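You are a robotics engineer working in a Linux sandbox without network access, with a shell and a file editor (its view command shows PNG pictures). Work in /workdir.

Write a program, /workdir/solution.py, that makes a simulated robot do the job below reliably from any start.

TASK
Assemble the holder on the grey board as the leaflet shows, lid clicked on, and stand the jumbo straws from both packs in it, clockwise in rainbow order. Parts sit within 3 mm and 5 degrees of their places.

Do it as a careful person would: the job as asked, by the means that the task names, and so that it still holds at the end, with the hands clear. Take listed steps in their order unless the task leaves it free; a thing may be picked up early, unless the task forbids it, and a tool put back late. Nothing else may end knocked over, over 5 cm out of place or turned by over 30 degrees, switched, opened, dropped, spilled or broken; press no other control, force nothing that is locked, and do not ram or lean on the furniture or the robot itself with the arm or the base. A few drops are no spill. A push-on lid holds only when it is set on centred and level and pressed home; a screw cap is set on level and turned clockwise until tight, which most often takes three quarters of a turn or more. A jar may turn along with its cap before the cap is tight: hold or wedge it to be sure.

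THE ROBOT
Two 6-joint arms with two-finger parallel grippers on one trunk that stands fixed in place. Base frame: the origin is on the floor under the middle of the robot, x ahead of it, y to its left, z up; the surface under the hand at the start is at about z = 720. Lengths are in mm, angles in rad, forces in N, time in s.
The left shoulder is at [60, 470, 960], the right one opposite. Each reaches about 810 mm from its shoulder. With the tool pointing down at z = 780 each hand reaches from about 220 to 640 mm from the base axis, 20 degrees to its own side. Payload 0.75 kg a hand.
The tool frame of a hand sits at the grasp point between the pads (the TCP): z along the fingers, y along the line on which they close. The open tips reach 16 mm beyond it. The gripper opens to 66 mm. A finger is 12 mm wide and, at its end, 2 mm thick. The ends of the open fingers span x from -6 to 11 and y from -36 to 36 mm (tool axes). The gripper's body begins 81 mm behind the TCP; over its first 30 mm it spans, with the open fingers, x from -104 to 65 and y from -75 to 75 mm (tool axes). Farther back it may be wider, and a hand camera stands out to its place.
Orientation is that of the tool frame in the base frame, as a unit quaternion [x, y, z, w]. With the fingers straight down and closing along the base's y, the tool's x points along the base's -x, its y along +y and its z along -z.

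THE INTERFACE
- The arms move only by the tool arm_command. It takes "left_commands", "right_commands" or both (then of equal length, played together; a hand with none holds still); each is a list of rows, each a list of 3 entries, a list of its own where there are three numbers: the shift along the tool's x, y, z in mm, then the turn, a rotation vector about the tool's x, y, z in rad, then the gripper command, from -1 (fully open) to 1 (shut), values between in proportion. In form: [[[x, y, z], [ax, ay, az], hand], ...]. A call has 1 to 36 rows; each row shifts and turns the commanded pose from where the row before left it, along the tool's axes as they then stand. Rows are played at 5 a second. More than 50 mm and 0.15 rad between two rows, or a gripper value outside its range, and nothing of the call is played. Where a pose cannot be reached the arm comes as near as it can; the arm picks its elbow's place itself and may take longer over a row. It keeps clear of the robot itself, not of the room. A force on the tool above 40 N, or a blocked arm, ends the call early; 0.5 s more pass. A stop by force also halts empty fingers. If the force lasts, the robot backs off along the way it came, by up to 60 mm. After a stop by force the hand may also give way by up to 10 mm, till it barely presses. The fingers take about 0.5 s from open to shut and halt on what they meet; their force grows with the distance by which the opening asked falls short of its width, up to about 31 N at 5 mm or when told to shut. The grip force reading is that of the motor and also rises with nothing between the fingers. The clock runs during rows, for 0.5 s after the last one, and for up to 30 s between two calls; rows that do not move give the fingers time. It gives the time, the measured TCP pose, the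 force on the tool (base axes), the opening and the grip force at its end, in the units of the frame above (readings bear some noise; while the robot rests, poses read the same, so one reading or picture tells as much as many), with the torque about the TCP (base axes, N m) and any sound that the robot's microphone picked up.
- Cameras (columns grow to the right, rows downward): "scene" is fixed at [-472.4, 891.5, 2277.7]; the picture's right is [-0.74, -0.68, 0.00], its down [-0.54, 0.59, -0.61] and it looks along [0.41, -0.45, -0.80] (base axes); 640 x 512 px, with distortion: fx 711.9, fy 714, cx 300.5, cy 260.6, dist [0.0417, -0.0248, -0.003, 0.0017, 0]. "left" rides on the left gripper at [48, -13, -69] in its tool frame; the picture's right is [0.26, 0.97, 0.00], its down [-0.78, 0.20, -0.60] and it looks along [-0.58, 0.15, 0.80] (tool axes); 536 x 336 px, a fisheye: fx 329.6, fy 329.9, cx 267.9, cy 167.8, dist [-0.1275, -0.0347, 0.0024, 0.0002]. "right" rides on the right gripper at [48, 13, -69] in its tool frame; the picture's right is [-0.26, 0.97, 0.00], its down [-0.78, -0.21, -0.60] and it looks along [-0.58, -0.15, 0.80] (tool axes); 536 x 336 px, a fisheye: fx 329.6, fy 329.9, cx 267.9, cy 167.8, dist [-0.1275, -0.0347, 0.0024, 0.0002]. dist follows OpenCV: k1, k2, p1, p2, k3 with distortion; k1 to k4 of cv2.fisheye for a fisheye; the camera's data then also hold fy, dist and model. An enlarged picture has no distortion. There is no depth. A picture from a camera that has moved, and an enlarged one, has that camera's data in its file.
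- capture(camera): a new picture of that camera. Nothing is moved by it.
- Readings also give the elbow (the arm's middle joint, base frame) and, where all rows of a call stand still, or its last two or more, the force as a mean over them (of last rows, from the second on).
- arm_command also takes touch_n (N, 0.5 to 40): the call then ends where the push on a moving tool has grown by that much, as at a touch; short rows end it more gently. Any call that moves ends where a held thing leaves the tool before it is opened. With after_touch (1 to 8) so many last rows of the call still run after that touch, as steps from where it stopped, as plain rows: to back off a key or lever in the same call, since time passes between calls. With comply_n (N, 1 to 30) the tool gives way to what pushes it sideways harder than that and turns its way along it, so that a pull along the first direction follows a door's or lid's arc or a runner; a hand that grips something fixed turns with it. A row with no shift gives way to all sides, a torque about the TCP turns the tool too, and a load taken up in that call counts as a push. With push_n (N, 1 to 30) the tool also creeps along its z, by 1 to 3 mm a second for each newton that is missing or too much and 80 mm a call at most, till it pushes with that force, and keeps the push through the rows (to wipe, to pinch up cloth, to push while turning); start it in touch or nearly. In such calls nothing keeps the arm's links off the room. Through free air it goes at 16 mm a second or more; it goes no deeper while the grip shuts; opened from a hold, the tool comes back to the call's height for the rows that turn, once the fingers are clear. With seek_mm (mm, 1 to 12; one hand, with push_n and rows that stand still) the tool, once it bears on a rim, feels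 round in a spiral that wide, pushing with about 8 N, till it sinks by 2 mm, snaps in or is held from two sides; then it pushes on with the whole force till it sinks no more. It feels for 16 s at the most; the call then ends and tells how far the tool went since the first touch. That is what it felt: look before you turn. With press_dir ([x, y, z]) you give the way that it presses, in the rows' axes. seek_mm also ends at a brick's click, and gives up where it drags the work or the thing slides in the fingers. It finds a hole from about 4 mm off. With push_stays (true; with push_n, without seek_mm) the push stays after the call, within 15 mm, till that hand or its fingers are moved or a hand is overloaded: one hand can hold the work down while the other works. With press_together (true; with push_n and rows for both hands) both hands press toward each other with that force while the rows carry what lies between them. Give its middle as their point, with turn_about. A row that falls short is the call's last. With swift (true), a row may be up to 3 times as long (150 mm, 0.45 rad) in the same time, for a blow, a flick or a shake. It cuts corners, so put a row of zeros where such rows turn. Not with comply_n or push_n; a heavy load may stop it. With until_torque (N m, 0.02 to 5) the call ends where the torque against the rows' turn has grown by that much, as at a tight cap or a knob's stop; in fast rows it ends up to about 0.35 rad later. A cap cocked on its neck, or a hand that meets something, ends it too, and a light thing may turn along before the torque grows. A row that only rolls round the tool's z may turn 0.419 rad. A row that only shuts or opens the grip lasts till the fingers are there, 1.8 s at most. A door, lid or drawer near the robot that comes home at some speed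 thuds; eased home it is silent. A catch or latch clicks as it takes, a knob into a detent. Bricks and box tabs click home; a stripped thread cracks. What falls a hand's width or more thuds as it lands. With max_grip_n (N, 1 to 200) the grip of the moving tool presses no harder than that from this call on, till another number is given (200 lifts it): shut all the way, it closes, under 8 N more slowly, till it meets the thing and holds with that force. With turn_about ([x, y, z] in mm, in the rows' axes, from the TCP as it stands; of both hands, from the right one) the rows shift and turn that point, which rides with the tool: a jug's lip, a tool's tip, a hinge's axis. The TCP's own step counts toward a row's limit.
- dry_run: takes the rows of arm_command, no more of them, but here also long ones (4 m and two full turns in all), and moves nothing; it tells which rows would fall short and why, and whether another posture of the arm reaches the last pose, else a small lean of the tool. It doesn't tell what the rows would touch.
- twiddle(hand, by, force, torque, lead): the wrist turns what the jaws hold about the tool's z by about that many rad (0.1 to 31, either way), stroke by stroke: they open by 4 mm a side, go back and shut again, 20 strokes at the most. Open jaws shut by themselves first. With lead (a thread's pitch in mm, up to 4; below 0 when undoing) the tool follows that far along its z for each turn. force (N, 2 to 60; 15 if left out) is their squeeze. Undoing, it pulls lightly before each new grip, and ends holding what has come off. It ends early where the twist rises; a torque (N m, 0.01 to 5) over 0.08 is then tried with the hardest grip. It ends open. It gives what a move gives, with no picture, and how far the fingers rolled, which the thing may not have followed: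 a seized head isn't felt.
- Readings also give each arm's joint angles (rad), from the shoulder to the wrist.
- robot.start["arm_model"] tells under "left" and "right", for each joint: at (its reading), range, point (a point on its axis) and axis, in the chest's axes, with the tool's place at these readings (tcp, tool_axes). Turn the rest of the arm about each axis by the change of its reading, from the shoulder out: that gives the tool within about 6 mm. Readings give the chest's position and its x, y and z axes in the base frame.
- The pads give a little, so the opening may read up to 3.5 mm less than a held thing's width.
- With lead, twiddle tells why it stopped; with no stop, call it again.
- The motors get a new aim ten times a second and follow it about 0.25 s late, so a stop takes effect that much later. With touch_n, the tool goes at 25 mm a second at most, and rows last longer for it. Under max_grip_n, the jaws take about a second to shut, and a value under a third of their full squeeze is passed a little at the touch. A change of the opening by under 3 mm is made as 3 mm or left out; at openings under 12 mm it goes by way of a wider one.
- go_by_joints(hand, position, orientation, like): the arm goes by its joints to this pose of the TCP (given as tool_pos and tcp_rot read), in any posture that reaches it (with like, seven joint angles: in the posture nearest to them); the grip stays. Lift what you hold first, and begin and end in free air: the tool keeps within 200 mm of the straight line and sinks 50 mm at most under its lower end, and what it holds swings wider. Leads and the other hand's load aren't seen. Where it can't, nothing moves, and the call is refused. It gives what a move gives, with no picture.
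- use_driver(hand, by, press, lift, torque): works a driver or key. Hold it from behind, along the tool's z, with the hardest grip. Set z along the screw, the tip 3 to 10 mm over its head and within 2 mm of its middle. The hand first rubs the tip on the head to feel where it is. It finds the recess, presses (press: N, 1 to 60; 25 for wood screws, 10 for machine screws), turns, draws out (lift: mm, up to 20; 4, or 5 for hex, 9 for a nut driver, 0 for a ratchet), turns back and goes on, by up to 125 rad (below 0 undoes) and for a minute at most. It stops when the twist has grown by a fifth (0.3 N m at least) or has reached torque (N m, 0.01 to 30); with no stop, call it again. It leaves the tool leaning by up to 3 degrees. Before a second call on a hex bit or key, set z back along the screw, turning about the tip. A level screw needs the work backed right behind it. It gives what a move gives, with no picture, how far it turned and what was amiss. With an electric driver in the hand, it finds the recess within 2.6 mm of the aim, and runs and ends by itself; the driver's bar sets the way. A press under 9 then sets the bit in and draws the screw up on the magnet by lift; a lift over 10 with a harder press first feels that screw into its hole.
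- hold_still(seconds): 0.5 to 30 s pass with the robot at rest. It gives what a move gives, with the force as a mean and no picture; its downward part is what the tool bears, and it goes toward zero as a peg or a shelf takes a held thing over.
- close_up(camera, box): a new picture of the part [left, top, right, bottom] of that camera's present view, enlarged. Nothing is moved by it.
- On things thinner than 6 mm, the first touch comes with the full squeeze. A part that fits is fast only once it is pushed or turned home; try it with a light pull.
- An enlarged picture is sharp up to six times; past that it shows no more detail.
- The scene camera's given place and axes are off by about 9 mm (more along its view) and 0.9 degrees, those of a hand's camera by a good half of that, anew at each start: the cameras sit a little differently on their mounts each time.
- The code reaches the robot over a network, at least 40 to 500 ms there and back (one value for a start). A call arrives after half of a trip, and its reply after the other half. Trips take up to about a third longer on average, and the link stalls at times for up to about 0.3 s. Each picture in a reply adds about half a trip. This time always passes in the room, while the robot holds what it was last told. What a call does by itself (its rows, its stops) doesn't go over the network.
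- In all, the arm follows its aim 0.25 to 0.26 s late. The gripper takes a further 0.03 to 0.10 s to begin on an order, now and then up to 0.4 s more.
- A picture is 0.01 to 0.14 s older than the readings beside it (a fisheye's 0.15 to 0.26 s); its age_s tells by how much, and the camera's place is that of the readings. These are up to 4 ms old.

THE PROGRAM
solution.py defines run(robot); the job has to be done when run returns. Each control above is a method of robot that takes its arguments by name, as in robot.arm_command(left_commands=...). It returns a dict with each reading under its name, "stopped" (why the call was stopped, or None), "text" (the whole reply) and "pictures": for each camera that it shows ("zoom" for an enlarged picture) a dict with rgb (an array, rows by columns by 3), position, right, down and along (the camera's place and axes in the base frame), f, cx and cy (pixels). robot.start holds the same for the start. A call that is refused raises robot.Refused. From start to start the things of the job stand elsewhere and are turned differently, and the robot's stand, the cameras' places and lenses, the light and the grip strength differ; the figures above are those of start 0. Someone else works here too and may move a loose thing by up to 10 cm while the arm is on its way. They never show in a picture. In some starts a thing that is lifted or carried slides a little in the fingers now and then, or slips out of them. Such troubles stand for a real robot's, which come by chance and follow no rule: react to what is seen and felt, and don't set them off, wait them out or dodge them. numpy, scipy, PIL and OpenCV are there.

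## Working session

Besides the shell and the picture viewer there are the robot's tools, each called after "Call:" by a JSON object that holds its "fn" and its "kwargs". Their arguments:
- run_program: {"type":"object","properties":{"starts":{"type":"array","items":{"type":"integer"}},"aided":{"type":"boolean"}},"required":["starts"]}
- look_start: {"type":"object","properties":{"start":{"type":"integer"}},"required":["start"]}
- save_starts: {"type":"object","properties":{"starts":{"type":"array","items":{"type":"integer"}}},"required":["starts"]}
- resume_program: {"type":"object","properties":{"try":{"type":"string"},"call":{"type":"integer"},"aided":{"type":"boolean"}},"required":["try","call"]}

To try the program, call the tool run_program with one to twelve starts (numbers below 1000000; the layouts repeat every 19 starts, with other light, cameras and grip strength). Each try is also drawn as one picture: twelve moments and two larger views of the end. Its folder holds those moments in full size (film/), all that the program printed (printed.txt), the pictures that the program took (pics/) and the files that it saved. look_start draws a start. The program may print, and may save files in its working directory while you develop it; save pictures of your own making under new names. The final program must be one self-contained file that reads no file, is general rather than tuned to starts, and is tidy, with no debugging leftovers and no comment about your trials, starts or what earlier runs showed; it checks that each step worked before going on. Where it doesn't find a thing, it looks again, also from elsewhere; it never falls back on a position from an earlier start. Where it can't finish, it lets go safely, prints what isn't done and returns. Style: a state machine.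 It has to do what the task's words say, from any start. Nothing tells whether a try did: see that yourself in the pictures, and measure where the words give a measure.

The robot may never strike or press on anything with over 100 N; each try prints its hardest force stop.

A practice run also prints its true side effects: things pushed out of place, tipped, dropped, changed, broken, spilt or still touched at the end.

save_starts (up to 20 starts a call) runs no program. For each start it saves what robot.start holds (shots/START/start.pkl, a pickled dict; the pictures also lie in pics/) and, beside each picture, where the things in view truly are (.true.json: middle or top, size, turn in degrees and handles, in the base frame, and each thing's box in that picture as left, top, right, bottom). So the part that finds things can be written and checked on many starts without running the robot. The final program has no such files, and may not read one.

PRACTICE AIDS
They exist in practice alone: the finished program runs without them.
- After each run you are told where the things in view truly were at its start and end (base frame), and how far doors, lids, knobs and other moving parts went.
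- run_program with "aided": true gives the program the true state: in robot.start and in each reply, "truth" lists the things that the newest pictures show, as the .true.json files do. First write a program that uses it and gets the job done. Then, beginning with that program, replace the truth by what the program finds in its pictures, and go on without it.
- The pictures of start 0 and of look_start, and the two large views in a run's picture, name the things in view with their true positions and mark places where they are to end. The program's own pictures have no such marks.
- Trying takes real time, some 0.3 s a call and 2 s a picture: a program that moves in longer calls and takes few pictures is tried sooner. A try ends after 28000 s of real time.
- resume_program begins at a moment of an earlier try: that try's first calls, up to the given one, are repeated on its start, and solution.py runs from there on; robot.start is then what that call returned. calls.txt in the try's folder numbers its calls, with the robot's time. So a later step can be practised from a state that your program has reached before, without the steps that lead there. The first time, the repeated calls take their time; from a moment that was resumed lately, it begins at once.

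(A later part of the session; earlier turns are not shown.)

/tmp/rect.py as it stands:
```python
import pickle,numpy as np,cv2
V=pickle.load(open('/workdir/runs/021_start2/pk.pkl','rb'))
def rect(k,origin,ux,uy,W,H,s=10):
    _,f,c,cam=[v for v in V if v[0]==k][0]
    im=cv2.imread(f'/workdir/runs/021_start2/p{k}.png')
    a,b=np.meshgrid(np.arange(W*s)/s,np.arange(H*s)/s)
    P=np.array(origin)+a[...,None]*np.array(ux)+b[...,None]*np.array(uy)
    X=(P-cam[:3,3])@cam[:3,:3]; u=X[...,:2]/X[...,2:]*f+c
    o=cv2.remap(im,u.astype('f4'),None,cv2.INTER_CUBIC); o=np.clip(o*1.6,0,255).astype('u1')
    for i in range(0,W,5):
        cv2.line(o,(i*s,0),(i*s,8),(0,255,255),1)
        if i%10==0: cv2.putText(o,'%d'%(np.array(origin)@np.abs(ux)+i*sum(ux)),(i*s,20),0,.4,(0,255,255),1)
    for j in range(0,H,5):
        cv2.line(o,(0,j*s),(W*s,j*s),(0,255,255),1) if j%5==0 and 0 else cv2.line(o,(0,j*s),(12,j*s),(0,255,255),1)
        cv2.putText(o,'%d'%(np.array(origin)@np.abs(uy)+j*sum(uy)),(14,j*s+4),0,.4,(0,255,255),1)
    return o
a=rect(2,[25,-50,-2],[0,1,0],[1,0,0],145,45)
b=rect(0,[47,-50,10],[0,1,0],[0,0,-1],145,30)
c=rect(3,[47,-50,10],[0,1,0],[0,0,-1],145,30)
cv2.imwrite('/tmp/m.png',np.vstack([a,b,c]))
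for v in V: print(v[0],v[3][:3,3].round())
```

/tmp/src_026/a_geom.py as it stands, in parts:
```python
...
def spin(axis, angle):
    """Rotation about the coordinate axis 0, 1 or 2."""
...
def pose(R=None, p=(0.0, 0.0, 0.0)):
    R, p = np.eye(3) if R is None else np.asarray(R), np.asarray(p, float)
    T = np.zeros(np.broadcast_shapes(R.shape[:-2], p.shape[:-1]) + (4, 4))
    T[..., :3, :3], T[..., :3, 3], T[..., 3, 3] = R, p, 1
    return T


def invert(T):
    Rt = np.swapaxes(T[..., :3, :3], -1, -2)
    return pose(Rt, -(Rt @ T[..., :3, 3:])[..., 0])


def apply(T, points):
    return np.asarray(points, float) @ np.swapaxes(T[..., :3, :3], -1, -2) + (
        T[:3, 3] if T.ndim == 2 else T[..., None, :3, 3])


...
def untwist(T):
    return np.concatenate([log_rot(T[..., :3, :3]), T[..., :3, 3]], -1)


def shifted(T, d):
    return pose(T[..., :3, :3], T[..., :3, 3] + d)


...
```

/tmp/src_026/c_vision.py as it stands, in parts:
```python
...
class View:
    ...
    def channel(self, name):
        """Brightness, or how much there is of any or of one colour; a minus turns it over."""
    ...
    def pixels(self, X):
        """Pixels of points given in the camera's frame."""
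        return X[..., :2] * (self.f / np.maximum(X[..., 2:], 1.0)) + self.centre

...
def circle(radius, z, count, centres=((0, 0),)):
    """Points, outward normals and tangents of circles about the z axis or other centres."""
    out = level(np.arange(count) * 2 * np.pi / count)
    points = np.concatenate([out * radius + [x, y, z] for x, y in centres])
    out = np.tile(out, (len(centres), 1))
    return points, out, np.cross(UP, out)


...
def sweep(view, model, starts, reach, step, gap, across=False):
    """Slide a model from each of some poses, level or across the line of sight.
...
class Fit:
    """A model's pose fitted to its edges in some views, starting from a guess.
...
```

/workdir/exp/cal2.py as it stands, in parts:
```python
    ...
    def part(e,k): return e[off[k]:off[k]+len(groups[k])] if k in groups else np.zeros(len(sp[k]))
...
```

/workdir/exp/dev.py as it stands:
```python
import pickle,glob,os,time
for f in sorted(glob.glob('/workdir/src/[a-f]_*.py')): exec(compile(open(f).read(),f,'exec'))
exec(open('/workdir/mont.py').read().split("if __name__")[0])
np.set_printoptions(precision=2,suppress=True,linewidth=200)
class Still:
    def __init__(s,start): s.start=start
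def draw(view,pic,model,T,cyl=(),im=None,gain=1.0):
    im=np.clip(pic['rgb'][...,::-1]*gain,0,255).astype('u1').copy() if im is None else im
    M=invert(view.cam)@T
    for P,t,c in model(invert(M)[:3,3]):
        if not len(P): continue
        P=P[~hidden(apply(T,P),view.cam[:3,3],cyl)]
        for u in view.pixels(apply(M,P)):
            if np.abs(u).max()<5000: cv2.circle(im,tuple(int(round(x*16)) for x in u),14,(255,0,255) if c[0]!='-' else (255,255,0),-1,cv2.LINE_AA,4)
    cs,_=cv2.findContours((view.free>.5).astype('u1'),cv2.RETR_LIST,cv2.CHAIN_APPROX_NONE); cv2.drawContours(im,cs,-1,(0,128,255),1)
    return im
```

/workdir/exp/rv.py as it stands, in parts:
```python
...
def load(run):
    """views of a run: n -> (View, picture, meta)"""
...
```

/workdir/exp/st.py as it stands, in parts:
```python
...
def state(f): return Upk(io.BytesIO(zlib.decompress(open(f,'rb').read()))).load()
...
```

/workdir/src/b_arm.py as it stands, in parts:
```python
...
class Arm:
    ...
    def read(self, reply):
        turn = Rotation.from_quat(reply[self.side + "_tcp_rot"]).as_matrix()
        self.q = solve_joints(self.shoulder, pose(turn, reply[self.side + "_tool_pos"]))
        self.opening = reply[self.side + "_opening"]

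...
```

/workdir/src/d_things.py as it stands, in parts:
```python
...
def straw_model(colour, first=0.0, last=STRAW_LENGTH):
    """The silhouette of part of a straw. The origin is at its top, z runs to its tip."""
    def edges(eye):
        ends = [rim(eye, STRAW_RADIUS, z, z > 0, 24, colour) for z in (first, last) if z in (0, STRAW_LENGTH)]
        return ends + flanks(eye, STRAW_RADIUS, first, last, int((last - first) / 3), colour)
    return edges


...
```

```bash
cd /workdir; cat src/d_things.py
```

```text
# -------------------------------------------------------------- the things

TABLE, BOARD = 720.0, 726.0
STRAW_LENGTH, STRAW_RADIUS = 210.0, 6.0
STRAW_TOP = BOARD + 13 + STRAW_LENGTH    # when it stands on the insert in the cup


class Solid:
    """A box or, with a radius, a tube or cylinder about z, given by its middle and half sizes."""

    def __init__(self, T, half, radius=None):
        self.inverse, self.half, self.radius = invert(T), np.array(half, float), radius

    def distance(self, points):
        p = apply(self.inverse, points)
        if self.radius is not None:
            p = np.stack([np.hypot(p[..., 0], p[..., 1]) - self.radius, p[..., 2]], -1)
        out = np.abs(p) - self.half
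        return np.linalg.norm(np.maximum(out, 0), axis=-1) + np.minimum(out.max(-1), 0)


def block(T, low, high):
    return Solid(T @ pose(p=np.add(low, high) / 2), np.subtract(high, low) / 2)


def drum(T, radius, low, high, bore=None):
    bore = -radius if bore is None else bore
    return Solid(T @ upright(0, 0, (low + high) / 2), [(radius - bore) / 2, (high - low) / 2],
                 (radius + bore) / 2)


class Thing:
    """Something that is known by its edges. T is its pose as last seen, or None.

    height: where its origin rests. marks: points that a picture of it should hold, taken from
    one of the distances and slopes. period: the turn after which a round thing's edges repeat."""

    T, period, turns, stride, least_share = None, None, (0.0,), 3.0, 0.6
    resting = (0.004, 0.004, 0.1, 20, 20, 1.5)    # how far it may be turned and shifted while it stands
    tip = np.zeros(3)    # the point that has to be guided to its place
    distances, slopes, held_slopes = (190, 250, 320), (45, 60, 75, 88), (33, 40, 47)

    def at_rest(self, T):
        return upright(T[0, 3], T[1, 3], self.height, heading_of(T[:3, 0]))

    def edges(self, eye):
        return self.outline(eye)

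    def accept(self, fit):
        return fit if fit.share > self.least_share and fit.count > 30 else None

    def spot(self, view, guess, reach, spread, cylinders=()):
        """Its Fit if the view shows it within reach mm of the guess, else None."""
        starts = guess @ pose(spin(2, [turn for turn in self.turns if reach > 30 or abs(turn) < 0.15]))
        T, score = sweep(view, self.outline, starts, reach, self.stride, max(self.stride, 2.5))
        if score < 0.3:
            return None
        T = Fit([view], self.outline, T, spread, cylinders, 2 * self.stride).T
        if self.period:
            turns = np.arange(-self.period / 2, self.period / 2, 0.035)
            T = sweep(view, self.edges, T @ pose(spin(2, turns)), 1.0, 1.0, 1.2)[0]
        return self.accept(Fit([view], self.edges, T, spread, cylinders, 2.5))

    def track(self, view, guesses, reach, spread, cylinders=()):
        """Its Fit if the view shows it near one of the guesses, and turned much like it, else None."""
        T = sweep(view, self.edges, guesses, reach, 1.2, 1.2, across=True)[0]
        return self.accept(Fit([view], self.edges, T, spread, cylinders, 2.0))


class Cup(Thing):
    """The origin is in the middle of the rim."""

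    name, height, depth, stride, least_share = "cup", BOARD + 105, 100.0, 4.0, 0.62
    resting = (0.004, 0.004, 0.001, 20, 20, 1.5)    # no picture tells its turn
    marks = circle(52.0, 0.0, 8)[0]

    def outline(self, eye):
        return [loop(circle(48.5, -1.0, 90)[0], "holder"), loop(circle(46.5, -1.0, 90)[0], "-light")]

    @staticmethod
    def wall(eye):
        return flanks(eye, 49.7, -95, -8, 24, "step", taper=0.02) if eye[2] < 2 * np.hypot(*eye[:2]) else []

    def edges(self, eye):
        return [rim(eye, 49.85, -1.0, True, 90, "holder"), loop(circle(46.85, -1.0, 90)[0], "-light"),
                *self.wall(eye)]

    def solids(self):
        return [drum(self.T, 50, -105, 0, bore=47)]


class Insert(Thing):
    """The origin is in the top of the disc."""

    name, foot, period, least_share = "insert", 8.0, np.pi, 0.68
    in_cup = False
    marks = circle(45.0, 0.0, 8)[0]
    dots = np.concatenate([ring(16.0, 10), ring(26.4, 16), ring(36.0, 22)])
    stem = ((upright(0, 0, 0), 5.0, 62.0), (upright(0, 0, 60), 9.5, 21.0))
    bulk = (*stem, (upright(0, 0, -foot), 44.0, foot))
    balls = np.r_[np.c_[ring(35, 12), np.tile([-4, 7.5], (12, 1))], [[0, 0, 30, 4]]]
    handle, width, squeeze = 72.0, 16.0, 20

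    @property
    def height(self):
        return (Cup.height - Cup.depth if self.in_cup else BOARD) + self.foot

    def visible(self, edge, eye):
        """The part of an edge that neither the stem nor the cup's wall hides."""
        points, along, channel = edge
        at_rim = points + (eye - points) * (Cup.depth - self.foot) / eye[2]
        keep = (np.hypot(at_rim[:, 0], at_rim[:, 1]) < 44) | (not self.in_cup)
        return without([(points[keep], along[keep], channel)], eye, self.stem)

    def outline(self, eye):
        return self.visible(loop(circle(43.2, 0.0, 90)[0], "light"), eye)

    def edges(self, eye):
        points, _, along = circle(1.7, 0.0, 6, self.dots)
        return self.outline(eye) + self.visible((points, along, "-light"), eye)

    def solids(self):
        return [drum(self.T, 43, -self.foot, 0), drum(self.T, 8, 0, 80)]


class Lid(Thing):
    """The origin is in the top face, under the flower."""

    name, foot, period, least_share = "lid", 22.6, np.pi / 6, 0.55
    seated, on_cup, clicked = Cup.height + 15.5, False, False
    marks = circle(56.0, -5.0, 8)[0]
    holes = ring(36.1, 12)
    flower = ((upright(0, 0, 0), 15.5, 18.0),)
    bulk = ((upright(0, 0, -foot), 55.0, foot),)
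    balls = np.c_[ring(42.5, 16), np.tile([-11.3, 11.3], (16, 1))]
    handle, width, squeeze = 13.5, 26.0, 200

    def __init__(self):
        self.straws = {}    # the colour that stands in each hole

    @property
    def height(self):
        return self.seated if self.on_cup else BOARD + self.foot

    def hole(self, k):
        return apply(self.T, [*self.holes[k], 0])

    def posts(self, but=None):
        """The standing straws in its own frame, as cylinders wide enough to allow for their lean."""
        return [(upright(*self.holes[k], 0), 7.5, STRAW_TOP - self.seated) for k in self.straws if k != but]

    def standing(self, but=None):
        return [(self.T @ T, radius, length) for T, radius, length in self.posts(but)]

    def outline(self, eye):
        sides = [rim(eye, 53.5, -2.1, True, 90, "holder"), rim(eye, 53.5, -self.foot, False, 90, "holder")]
        middle = [loop(circle(13.0, 16.0, 36)[0], "light"), loop(circle(5.8, 17.6, 36)[0], "yellow")]
        return without(without(sides, eye, self.flower) + middle, eye, self.posts()) + self.straw_feet(eye)

    def straw_feet(self, eye):
        return [edge for k, colour in self.straws.items() for edge in without(
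            placed(straw_model(colour, 3, 30), upright(*self.holes[k], 0), eye), eye, self.posts(k))]

    def edges(self, eye):
        bores, out, along = circle(6.71, -1.2, 18, self.holes)
        sight = unit(eye - bores)
        clear = (sight * out).sum(1) < 0.8 * sight[:, 2]
        petals = np.stack([ring(12.05, 12), ring(14.27, 12, np.pi / 12)], 1).reshape(24, 2)
        corners = np.c_[petals, np.full(24, 16.2)]
        sides = np.roll(corners, -1, 0) - corners
        away = (np.cross(sides, UP) * (eye - corners)).sum(1) < 0
        flat = [(bores[clear], along[clear], "-holder"), rim(eye, 53.3, -2.13, True, 90, "holder")]
        own = without(flat, eye, self.flower) + [((corners + sides / 2)[away], unit(sides)[away], "-holder")]
        if self.on_cup:
            own += without(placed(Cup.wall, upright(0, 0, Cup.height - self.seated), eye), eye, self.bulk)
        elif eye[2] < np.hypot(*eye[:2]):
            own += [rim(eye, 53.3, -self.foot, False, 90, "step"), *flanks(eye, 53.3, -19, -4, 6, "step")]
        return without(own, eye, self.posts()) + self.straw_feet(eye)

    def solids(self):
        return [drum(self.T, 54, BOARD - self.height, 0), drum(self.T, 15, 0, 19)] + [
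            drum(T, radius, 0, length) for T, radius, length in self.standing()]


class Leaflet(Thing):
    """The origin is in the middle of the foot; x points away from the reader."""

    name, height, stride = "leaflet", TABLE, 4.0
    turns = np.radians(np.arange(-12, 13, 3))
    distances, slopes = (430, 500, 570), (25, 35, 45, 55)
    # The printed face, with x to the reader's right and y up the sheet.
    face = pose(spin(2, -np.pi / 2) @ spin(0, np.pi / 3), [0, 0, 7.3])
    marks = apply(face, [[-175, 240, 0], [-175, 185, 0], [-50, 215, 0], [70, 240, 0], [160, 45, 0], [95, 20, 0]])
    # Its largest figures: middle, half sizes and squareness.
    figures = ((-151, 214.2, 21.8, 30.6, 2.8), (-50.3, 214.2, 21.7, 30.5, 2.8),
               (50.3, 214.2, 18, 30.7, 3), (125.4, 43.2, 34.5, 34.5, 2))

    def outline(self, eye):
        out = ring(1.0, 48)
        shapes = [[u, v] + out * [a, b] / np.linalg.norm(out, power, axis=1)[:, None]
                  for u, v, a, b, power in self.figures]
        return [loop(apply(self.face, np.c_[shape, np.zeros(48)]), "-light") for shape in shapes]

    def solids(self):
        """The sheet with its stand, and the room behind it where other things stand."""
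        return [block(self.T @ self.face, (-210, -9, -200), (210, 297, 0)),
                block(self.T, (150, -900, 0), (900, 900, 320)),
                block(self.T, (100, 210, 0), (900, 900, 200))]


def straw_model(colour, first=0.0, last=STRAW_LENGTH):
    """The silhouette of part of a straw. The origin is at its top, z runs to its tip."""
    def edges(eye):
        ends = [rim(eye, STRAW_RADIUS, z, z > 0, 24, colour) for z in (first, last) if z in (0, STRAW_LENGTH)]
        return ends + flanks(eye, STRAW_RADIUS, first, last, int((last - first) / 3), colour)
    return edges


class Straw(Thing):
    """The origin is at the end that is gripped; z runs to the tip."""

    tip = STRAW_LENGTH * UP
    marks = np.outer([60, 110, 160, 190, 200, 205, 209, 212], UP)
    balls = np.c_[np.outer(np.linspace(5, 205, 17), UP), np.full(17, STRAW_RADIUS)]
    bulk = ((pose(), STRAW_RADIUS + 2, STRAW_LENGTH),)
    handle, width, squeeze, held_slopes = 16.0, 12.0, 10, (25, 33, 42)

    def __init__(self, colour, pack):
        self.name, self.colour, self.pack = f"{colour} straw of the {pack.name}", colour, pack
        self.hole = None    # the lid's hole into which it was let down

    @property
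    def slot(self):
        """Its slot in the pack; None once it is out."""
        return next((k for k, colour in self.pack.slots.items() if colour == self.colour), None)

    def outline(self, eye):
        return straw_model(self.colour, 40)(eye)

    def solids(self):
        return [drum(self.T, STRAW_RADIUS, 0, STRAW_LENGTH)]


class Pack(Thing):
    """The origin is in the middle of the straws' free ends; x runs into the sleeve."""

    height, mouth, middle = TABLE + 17, 115.0, np.array([126.0, 0, 0])
    comb = 60.0    # the straws lie in the shallow notches of this comb, and of one inside the sleeve
    least_share = 0.45    # the straws have play in their slots
    pull = STRAW_LENGTH - mouth + 10    # so far a straw has to be drawn
    turns = np.radians(np.arange(-40, 41, 4))
    distances, slopes = (290, 340), (55, 70, 85)
    marks = np.array([[-5, 80, 0], [-5, -80, 0], [175, 90, 14], [175, -90, 14]], float)
    stripe = np.array([[163, -88, 14], [173, -88, 14], [173, 88, 14], [163, 88, 14]], float)

    def __init__(self, name):
        self.name, self.slots, self.home = name, dict.fromkeys(range(6), "colour"), None

    @staticmethod
    def slot(k):
        """The pose of the straw in slot k: x up, z into the sleeve."""
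        return pose(spin(2, np.pi) @ spin(1, -np.pi / 2), [0, (k - 2.5) * 28, 0])

    def lying(self):
        """The straws in it, as cylinders."""
        return [(self.T @ self.slot(k), STRAW_RADIUS + 2, STRAW_LENGTH) for k in self.slots]

    def outline(self, eye):
        sides = zip(self.stripe, np.roll(self.stripe, -1, 0), (6, 40, 6, 40))
        return [stroke(a, b, count, "amber") for a, b, count in sides] + [
            edge for k, colour in self.slots.items()
            for edge in placed(straw_model(colour, 0, 75), self.slot(k), eye)]

    def way_out(self, straw):
        return self.pull + apply(invert(self.T), straw.T[:3, 3])[0]

    @classmethod
    def about_comb(cls, turn, way):
        """A turn of a straw about the comb, in the straw's frame. way: how far it still has to be drawn."""
        comb = (cls.comb + cls.pull - way) * UP
        return pose(turn, comb - turn @ comb)

    @classmethod
    def draw(cls, T, way):
        """The poses by which a straw is drawn from T: clear of the comb, under the sleeve's top,
        and sloping so that the fingers pass over the board."""
        drawn, slopes = np.linspace([0, 0.015], [way, 0.03], 5).T
        return shifted(T, 2.2 * UP) @ cls.about_comb(spin(1, -slopes), way) @ pose(p=np.outer(-drawn, UP))

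    def astray(self, T):
        """How far the pose T is from where it was found; 1 is as much as a thing may be left out of place."""
        turn = wrap(heading_of(T[:3, 0]) - heading_of(self.home[:3, 0]))
        away = apply(T, self.middle) - apply(self.home, self.middle)
        return max(np.hypot(*away[:2]) / 50, abs(turn) / np.radians(30))

    def places(self, least_x):
        """Places to which it may be slid and how far its corners would go, the nearest first.

        None of them reaches over the board or farther from the robot, where other things lie,
        and none has its middle nearer to the table's edge than least_x or than at first."""
        turn, x, y = grid(np.radians(np.arange(-32, 33, 4)), np.arange(-70, 1, 10), np.arange(-10, 41, 10))
        middle = apply(self.home, self.middle)
        places = upright(middle[0] + x, middle[1] + y * np.sign(self.home[1, 0]), self.height,
                         heading_of(self.home[:3, 0]) + turn) @ pose(p=-self.middle)
        corners = np.stack(grid([0, 216], [-88, 88], [0]), -1)
        moved = apply(places, corners)
        fits = (middle[0] + x >= min(least_x, middle[0])) & (
            moved[..., 0].max(1) < apply(self.home, corners)[:, 0].max() + 8)
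        efforts = np.linalg.norm(moved - apply(self.T, corners), axis=-1).mean(1)[fits]
        return zip(places[fits][np.argsort(efforts)], np.sort(efforts))

    def name_colours(self, view, T):
        """Tell which colour lies in which slot."""
        points = np.array([apply(T @ self.slot(k), np.outer(np.arange(8, 100, 4), UP)) for k in range(6)])
        pixels = view.pixels(apply(invert(view.cam), points))
        amounts = np.array([np.median(view.values(view.channel(c), pixels), axis=1) for c in RAINBOW])
        slots = linear_sum_assignment(amounts / (amounts.max(0) + 1e-6), maximize=True)[1]
        if amounts[range(6), slots].min() < 0.1:
            raise Setback(f"the colours in the {self.name} are not clear")
        self.slots = dict(zip(slots.tolist(), RAINBOW))

    def solids(self):
        return [block(self.T, (0, -84, -17), (self.mouth, 84, 6)),
                block(self.T, (self.mouth, -88, -17), (216, 88, 14))]


class FallenStraw(Thing):
    """A straw that lies about. The origin is in its middle; x runs along it."""

    height, stride = TABLE + 10, 4.0
    turns = np.radians(np.arange(-90, 90, 3))
    distances, slopes = (290, 340), (55, 70, 85)
    marks = np.outer([-110, -55, 0, 55, 110], [1, 0, 0])
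    # Its poses as a Straw that is gripped at the one or the other end.
    ends = pose(spin(2, [0, np.pi])) @ shifted(Pack.slot(2.5), [-STRAW_LENGTH / 2, 0, 0])

    def __init__(self, straw):
        self.name, self.colour = straw.name, straw.colour
        self.T = upright(*apply(straw.T, straw.tip / 2)[:2], self.height, heading_of(straw.T[:3, 2]))

    def outline(self, eye):
        return placed(straw_model(self.colour), self.ends[0], eye)
```

```bash
cd /workdir; cat exp/p.py exp/rv.py exp/st.py exp/ed.py; ls runs/031_start42 | head -30; python exp/p.py 2 031_start42:64,65,66,68
```

```text
import glob,os,sys
sys.path.insert(0,'/workdir')
from mont import mont
def pics(run): return sorted(glob.glob(f'/workdir/runs/{run}/pics/*zoom.png'),key=lambda f:int(os.path.basename(f).split('_')[0]))
fs=[]
for a in sys.argv[2:]:
    run,ns=a.split(':'); P=pics(run); fs+=[P[int(n)-1] for n in ns.split(',')]
mont(fs,'/tmp/m.png',int(sys.argv[1]),(640,440))
exec(open('/workdir/exp/rect.py').read()); exec(open('/workdir/exp/dev.py').read())
import json
def load(run):
    """views of a run: n -> (View, picture, meta)"""
    M=pickle.load(open(f'/workdir/runs/{run}/views.pkl','rb')); fs=sorted(glob.glob(f'/workdir/runs/{run}/pics/*zoom.png'),key=lambda f:int(os.path.basename(f).split('_')[0])); st=int(run.split('start')[1])
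    start=pickle.load(open(f'/workdir/shots/{st%19}/start.pkl','rb'))
    def get(n):
        m=M[n]; pic=json.load(open(fs[n-1][:-4]+'.json')); pic['rgb']=cv2.imread(fs[n-1])[...,::-1]; pic.update(f=m['f'],cx=m['centre'][0],cy=m['centre'][1])
        a=Arm(Still(start),m['side']); o=Arm(Still(start),'left' if m['side']=='right' else 'right')
        a.errors,a.opening,o.errors,o.opening,o.q=m['errors'],m['opening'],m['oerr'],m['oopen'],m['oq']
        a.other=o; v=View(a,pic); v.cam=m['cam']; v.free=v.past_hands(); return v,pic,m
    return get
exec(open('/workdir/exp/dev.py').read())
import io,zlib,re,sys
class Upk(pickle.Unpickler):
    def persistent_load(s,i):
        return None if i=='robot' else globals()[i[6:]] if i.startswith('class') else np.zeros((*map(int,i.split()[1:]),3),'u1')
def state(f): return Upk(io.BytesIO(zlib.decompress(open(f,'rb').read()))).load()
def states(run): return sorted(glob.glob(f'/workdir/runs/{run}/state_*.pkl'))
def sub(f,a,b,n=1):
    s=open(f).read(); assert s.count(a)>=1,(f,a)
    if n==1: assert s.count(a)==1,(f,a,s.count(a))
    open(f,'w').write(s.replace(a,b))
def between(f,a,b,new):
    """replace from the start of a up to (not including) b"""
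    s=open(f).read(); assert s.count(a)==1,(f,a,s.count(a)); i=s.index(a); j=s.index(b,i+1); open(f,'w').write(s[:i]+new+s[j:])
A,B,C,D,P,J=['/workdir/src/'+x for x in ('a_geom.py','b_arm.py','c_vision.py','d_things.py','e_plan.py','f_job.py')]; W='/workdir/exp/wrap.py'
calls.txt
film
film.png
log.txt
moves.pkl
o001.jpg
o002.jpg
o003.jpg
o004.jpg
o005.jpg
o006.jpg
o007.jpg
o008.jpg
o009.jpg
o010.jpg
o011.jpg
o012.jpg
o013.jpg
o014.jpg
o015.jpg
o016.jpg
o017.jpg
o018.jpg
o019.jpg
o020.jpg
o021.jpg
o022.jpg
o023.jpg
o024.jpg
o025.jpg
```

View /tmp/m.png

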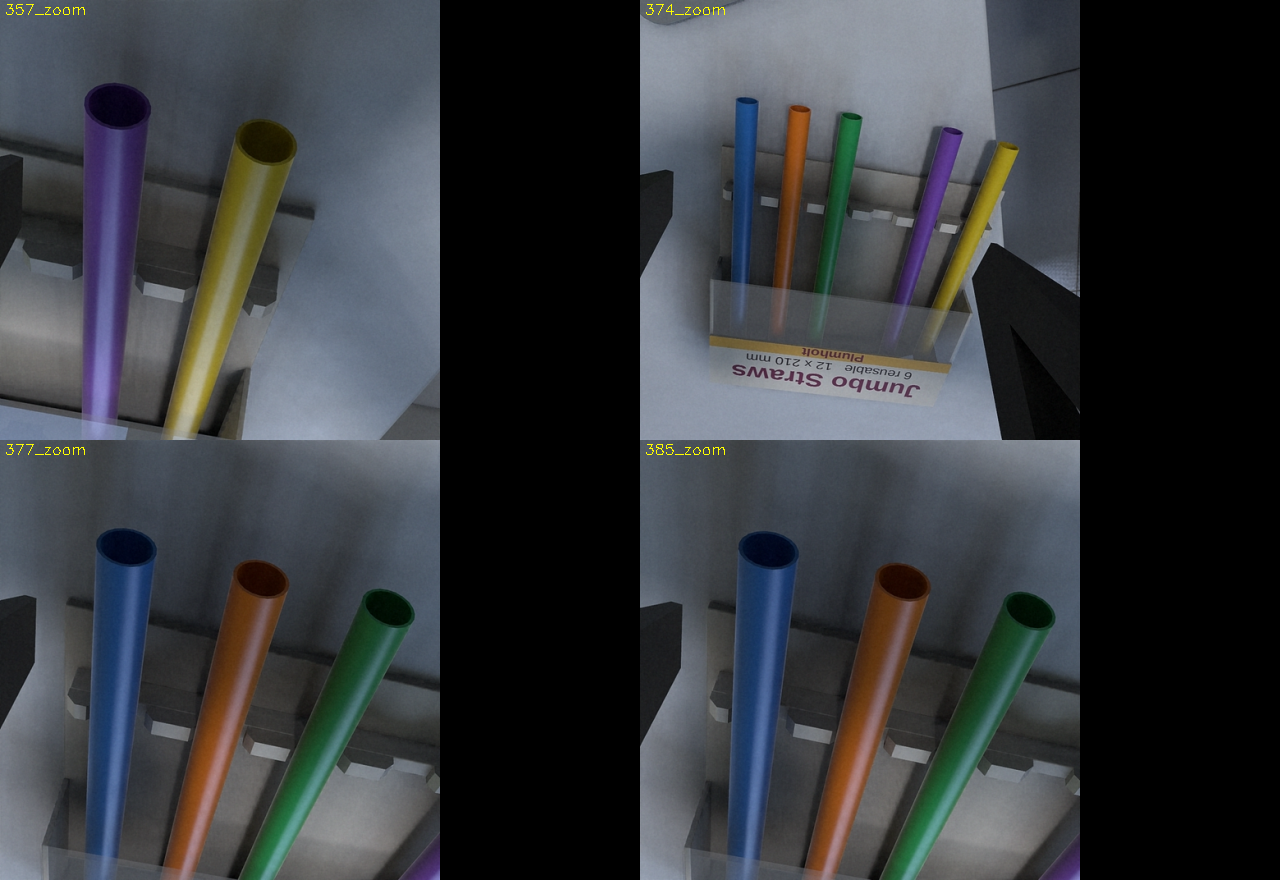

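View /workdir/runs/031_start42/o066.jpg

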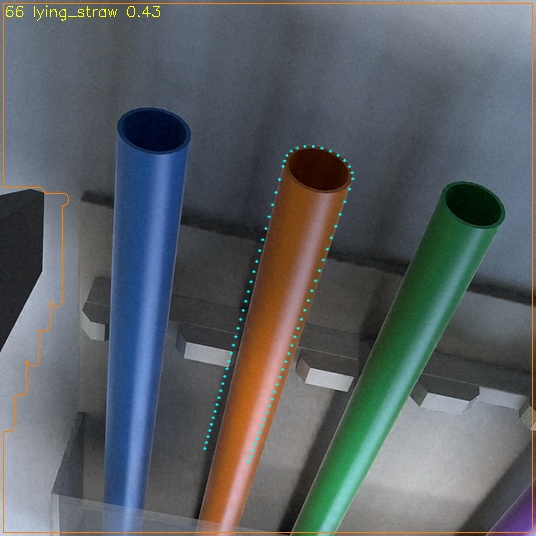

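```bash
cd /workdir; cat exp/wrap.py | head -150; ls runs/031_start42/state_* | tail -30
```

```text
# ======== development only ========
import pickle, time, os, traceback, functools
np.set_printoptions(precision=1, suppress=True, linewidth=200)
DEV = dict(n=0, last=None, t0=time.time(), calls=0, log=open('log.txt', 'w'), job=None, ims={})
def say(*a):
    print(f"[{DEV['calls']}]", *a, file=DEV['log'], flush=True)
def pstr(T):
    return f"{T[:3,3]} r{np.degrees(log_rot(T[:3,:3]))}"
_vinit = View.__init__
def vinit(self, arm, picture):
    other = arm.other; _vinit(self, arm, picture); DEV['n'] += 1; self.n = DEV['n']; self.picture = picture
    self.im = np.clip(picture['rgb'][..., ::-1] * 1.3, 0, 255).astype('u1').copy()
    cs, _ = cv2.findContours((self.free > .5).astype('u1'), cv2.RETR_LIST, cv2.CHAIN_APPROX_NONE); cv2.drawContours(self.im, cs, -1, (0, 128, 255), 1)
    cv2.imwrite(f'o{self.n:03d}.jpg', self.im)
    self.meta = dict(side=arm.side, q=self.q, errors=arm.errors.copy(), opening=arm.opening, oq=other.q.copy(), oerr=other.errors.copy(), oopen=other.opening, f=self.f, centre=self.centre, call=DEV['calls'], cam=self.cam.copy())
    DEV['ims'][self.n] = self.meta
View.__init__ = vinit
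def overlay(view, model, T, cyl=(), colour=(255, 0, 255), text=''):
    M = invert(view.cam) @ T
    for P, t, c in model(invert(M)[:3, 3]):
        if len(P):
            P = P[~hidden(apply(T, P), view.cam[:3, 3], cyl)]
            for u in view.pixels(apply(M, P)):
                if np.abs(u).max() < 5000: cv2.circle(view.im, tuple(int(round(x * 16)) for x in u), 12, colour, -1, cv2.LINE_AA, 4)
    view.row = getattr(view, 'row', 0) + 16
    cv2.putText(view.im, f'{view.n} {text}', (4, view.row), 0, .5, (0, 255, 255), 1)
    cv2.imwrite(f'o{view.n:03d}.jpg', view.im)
_finit = Fit.__init__
def finit(self, views, model, guess, spread, cylinders=(), reach=4.0):
    _finit(self, views, model, guess, spread, cylinders, reach); DEV['last'] = self; self.args = views, model, guess, cylinders
    caller = traceback.extract_stack(limit=2)[0].name
    if caller not in ('spot', 'track'):
        say(f'  fit/{caller} v{[v.n for v in views]} share {self.share:.2f} n {self.count} off {untwist(invert(guess) @ self.T) * [57.3,57.3,57.3,1,1,1]}' + (f' doubt {self.doubt(DEV["job"].part.tip):.2f}' if caller == 'fuse' else ''))
        if len(views) == 1: overlay(views[0], model, self.T, cylinders, (255, 255, 0), f'{caller} {self.share:.2f}')
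Fit.__init__ = finit
_spot = Thing.spot
def spot(self, view, guess, reach, spread, cylinders=()):
    DEV['last'] = None; f = _spot(self, view, guess, reach, spread, cylinders); l = DEV['last']
    view.meta.setdefault('spots', []).append((self.name, guess, reach, spread, cylinders))
    if l is None: say(f'  v{view.n} {view.arm.side} {self.name}: no sweep hit'); overlay(view, self.outline, guess, cylinders, (0, 0, 255), self.name + ' none')
    else:
        say(f"  v{view.n} {view.arm.side} {self.name}: {'ok' if f else 'BAD'} share {l.share:.2f} n {l.count} at {l.T[:3,3]} off {untwist(invert(guess) @ l.T) * [57.3,57.3,57.3,1,1,1]}")
        overlay(view, self.edges, l.T, cylinders, (255, 0, 255) if f else (0, 0, 255), f'{self.name} {l.share:.2f}')
    return f
Thing.spot = spot
_track = Thing.track
def track(self, view, guesses, reach, spread, cylinders=()):
    t = time.time(); f = _track(self, view, guesses, reach, spread, cylinders); l = DEV['last']; guess = guesses[len(guesses) // 2]
    view.meta.setdefault('tracks', []).append((self.name, guesses, reach, spread, cylinders))
    say(f"  v{view.n} {view.arm.side} track {self.name[:14]}: {'ok' if f else 'BAD'} share {l.share:.2f} n {l.count} at {l.T[:3,3]} off {untwist(invert(guess) @ l.T) * [57.3,57.3,57.3,1,1,1]} {time.time() - t:.1f}s")
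    overlay(view, self.edges, l.T, cylinders, (255, 0, 255) if f else (0, 0, 255), f'{self.name[:14]} {l.share:.2f}')
    return f
Thing.track = track
_solve = Calibration.solve
def solve(self):
    m = _solve(self); DEV['misfit'] = m
    if m[-1] > 2: say('  misfit', m)
    return m
Calibration.solve = solve
_sinit = Setback.__init__
def sinit(self, *a):
    _sinit(self, *a); say('  SETBACK', *a)
Setback.__init__ = sinit
_settle = Arm.settle
def settle(self, target, point=(0, 0, 0), *a, **k):
    n = DEV['calls']; m0 = target - apply(self.tool(), point); r = _settle(self, target, point, *a, **k)
    say(f"  settle {r} in {DEV['calls'] - n}: {m0} -> {target - apply(self.tool(), point)}"); return r
Arm.settle = settle
_send = Arm.send
MOVES = []
def send(self, rows, **o):
    q0 = self.q.copy()
    try: _send(self, rows, **o)
    finally:
        r = DEV['reply']
        MOVES.append(dict(call=DEV['calls'], side=self.side, q0=q0, q=self.q.copy(), aim=self.aim.copy(), lean=self.lean.copy(), rows=len(rows), o=o, open=self.opening, held=self.held and self.held.name,
                          F=r[self.side + '_contact_force'], M=r[self.side + '_torque'], grip=r[self.side + '_finger_force'], T=self.tool()))
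Arm.send = send
import io, zlib, base64
class Pk(pickle.Pickler):
    def persistent_id(s, o):
        if isinstance(o, Spy): return 'robot'
        if isinstance(o, type) and globals().get(o.__name__) is o and o.__module__ == __name__: return 'class ' + o.__name__
        if isinstance(o, np.ndarray) and o.dtype == np.uint8 and o.ndim == 3: return 'img %d %d' % o.shape[:2]
class Upk(pickle.Unpickler):
    def persistent_load(s, i):
        return s.robot if i == 'robot' else globals()[i[6:]] if i.startswith('class') else np.zeros((*map(int, i.split()[1:]), 3), 'u1')
def dump(job, name):
    b = io.BytesIO(); Pk(b).dump((job, name, DEV['calls'])); open(f"state_{DEV['calls']:04d}_{name}.pkl", 'wb').write(zlib.compress(b.getvalue()))
def undump(data, robot):
    u = Upk(io.BytesIO(zlib.decompress(data))); u.robot = robot; return u.load()
RESUME = None
STATE_SKIP = {'x', 'run', 'stops', 'next_hole', 'check_hold', 'plan_part_grip', 'tick_off', 'lift'}
def wrap_state(name, fn):
    @functools.wraps(fn)
    def inner(self):
        say(f"== {name} {self.part.name if self.part else ''} t={time.time() - DEV['t0']:.0f}")
        if name != 'survey': dump(self, name)
        r = fn(self)
        if name == 'align': say('  hold', pstr(self.arm.hold), 'open', self.arm.opening)
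        if name == 'calibrate':
            say('misfits', DEV['misfit']); [say(a.side, a.errors / ERROR_SPREAD) for a in self.arms]
            [say(t.name, pstr(t.T), getattr(t, 'slots', '')) for t in self.room.things]
        return r
    return inner
_init = Job.__init__
_first = list(vars(Job)).index('survey')
for _n, _f in list(vars(Job).items())[_first:]:
    if hasattr(_f, '__code__') and _f.__code__.co_argcount == 1 and _n not in STATE_SKIP:
        setattr(Job, _n, wrap_state(_n, _f))
class Spy:
    def __init__(s, r): s.r, s.start, s.Refused = r, r.start, r.Refused
    def __reduce__(s): return (str, ('robot',))
    def __getattr__(s, name):
        f = getattr(s.r, name)
        def call(**k):
            r = DEV['reply'] = f(**k); DEV['calls'] += 1
            if r.get('stopped'): say('  STOP', name, r['stopped'])
            for l in r['text'].split('\n'):
                if 'sound' in l or 'heard' in l or 'short' in l: say('  TEXT', l[:200])
            return r
        return call
def run(robot):
    try:
        if RESUME:
            job, name, DEV['calls'] = undump(base64.b64decode(RESUME), Spy(robot)); DEV['job'] = job
            if 'on_resume' in globals(): name = on_resume(job, name) or name
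            job.run(getattr(job, name))
        else:
            job = DEV['job'] = Job(Spy(robot)); job.run()
    except Exception:
        say(traceback.format_exc()); print(traceback.format_exc()[-300:])
    pickle.dump(DEV['ims'], open('views.pkl', 'wb')); pickle.dump(MOVES, open('moves.pkl', 'wb'))
    print('calls', DEV['calls'], 'pictures', DEV['n'], 'time', round(time.time() - DEV['t0']))
runs/031_start42/state_0304_grip_straw.pkl
runs/031_start42/state_0308_slide_pack.pkl
runs/031_start42/state_0324_grip_straw.pkl
runs/031_start42/state_0330_recover.pkl
runs/031_start42/state_0332_choose.pkl
runs/031_start42/state_0332_grip_straw.pkl
runs/031_start42/state_0338_recover.pkl
runs/031_start42/state_0340_choose.pkl
runs/031_start42/state_0340_grip_straw.pkl
runs/031_start42/state_0346_recover.pkl
runs/031_start42/state_0348_choose.pkl
runs/031_start42/state_0348_grip_straw.pkl
runs/031_start42/state_0354_recover.pkl
runs/031_start42/state_0356_choose.pkl
runs/031_start42/state_0356_grip_straw.pkl
runs/031_start42/state_0362_recover.pkl
runs/031_start42/state_0364_choose.pkl
runs/031_start42/state_0364_grip_straw.pkl
runs/031_start42/state_0370_recover.pkl
runs/031_start42/state_0372_choose.pkl
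runs/031_start42/state_0372_grip_straw.pkl
runs/031_start42/state_0378_recover.pkl
runs/031_start42/state_0380_choose.pkl
runs/031_start42/state_0380_grip_straw.pkl
runs/031_start42/state_0386_recover.pkl
runs/031_start42/state_0388_choose.pkl
runs/031_start42/state_0388_grip_straw.pkl
runs/031_start42/state_0394_recover.pkl
runs/031_start42/state_0396_finish.pkl
runs/031_start42/state_0396_give_up.pkl
```

```bash
cd /workdir; cat > exp/ls.py <<'E'
exec(open('/workdir/exp/rv.py').read()); exec(open('/workdir/exp/st.py').read())
np.set_printoptions(precision=1,suppress=True,linewidth=200)
get=load('031_start42'); job,name,c=state('/workdir/runs/031_start42/state_0330_recover.pkl')
v,pic,m=get(66); guess=job.part.T
model=straw_model('orange',0,100)
def ov(T,col,im):
    M=invert(v.cam)@T
    for P,t,c in model(invert(M)[:3,3]):
        for u in v.pixels(apply(M,P)): cv2.circle(im,tuple(int(round(x*16)) for x in u),12,col,-1,cv2.LINE_AA,4)
im=np.clip(pic['rgb'][...,::-1]*1.3,0,255).astype('u1').copy()
ends = lambda eye: model(eye)[:1] * 4 + model(eye)[1:]
starts = shifted(guess, np.outer(np.arange(8, -9, -4), guess[:3, 2]))
start,score = sweep(v, ends, starts, 7.5, 1.5, 2.0)
print(untwist(invert(guess)@start)*[57,57,57,1,1,1],score, np.linalg.norm(v.cam[:3,3]-guess[:3,3]))
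ov(guess,(255,255,255),im); ov(start,(0,255,0),im)
ch=v.channel('orange'); ch=np.dstack([np.clip(ch*200,0,255).astype('u1')]*3)
cv2.imwrite('/tmp/m.png',np.hstack([im,ch]))
for yaw in np.arange(-4,4.1,1):
    s=starts@pose(spin(0,np.radians(yaw)))
    T,sc=sweep(v,ends,s,7.5,1.5,2.0); f=Fit([v],model,T,(0.05,0.002,0.001,0.3,4,4),reach=4.0)
    print(yaw,round(sc,2),untwist(invert(guess)@T)*[57,57,57,1,1,1],round(f.share,2),untwist(invert(guess)@f.T)*[57,57,57,1,1,1])
E
python exp/ls.py 2>&1 | tail -20
```

```text
[ 0.   0.   0.  -0.  -0.9 -1.3] 0.9733916563146254 143.4796379399018
-4.0 0.73 [-4.   0.  -0.  -0.  -1.4 -0.6] 0.44 [-1.5  0.  -0.  -0.   0.2 -0.4]
-3.0 0.73 [-3.   0.  -0.   0.  -1.7 -0.5] 0.44 [-1.5  0.  -0.  -0.   0.2 -0.4]
-2.0 0.83 [-2.   0.  -0.   0.  -1.7 -0.5] 0.44 [-1.5 -0.   0.  -0.   0.2 -0.4]
-1.0 0.95 [-1.   0.  -0.  -0.  -1.4 -0.6] 0.43 [-1.5  0.  -0.  -0.   0.2 -0.4]
0.0 0.97 [ 0.   0.   0.  -0.  -0.9 -1.3] 0.43 [-1.5 -0.   0.  -0.   0.2 -0.4]
1.0 0.97 [ 1.   0.   0.   0.   0.3 -1.3] 0.44 [-1.5 -0.   0.  -0.   0.2 -0.4]
2.0 0.95 [ 2.   0.   0.  -0.   1.1 -2.1] 0.43 [-1.5 -0.   0.  -0.   0.2 -0.4]
3.0 0.89 [ 3.   0.   0.   0.   1.7 -0.7] 0.58 [ 0.1 -0.  -0.   0.   0.3 -0.5]
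4.0 0.76 [ 4.   0.   0.   0.   2.1 -1.4] 0.58 [ 0.1 -0.  -0.   0.   0.3 -0.5]
```

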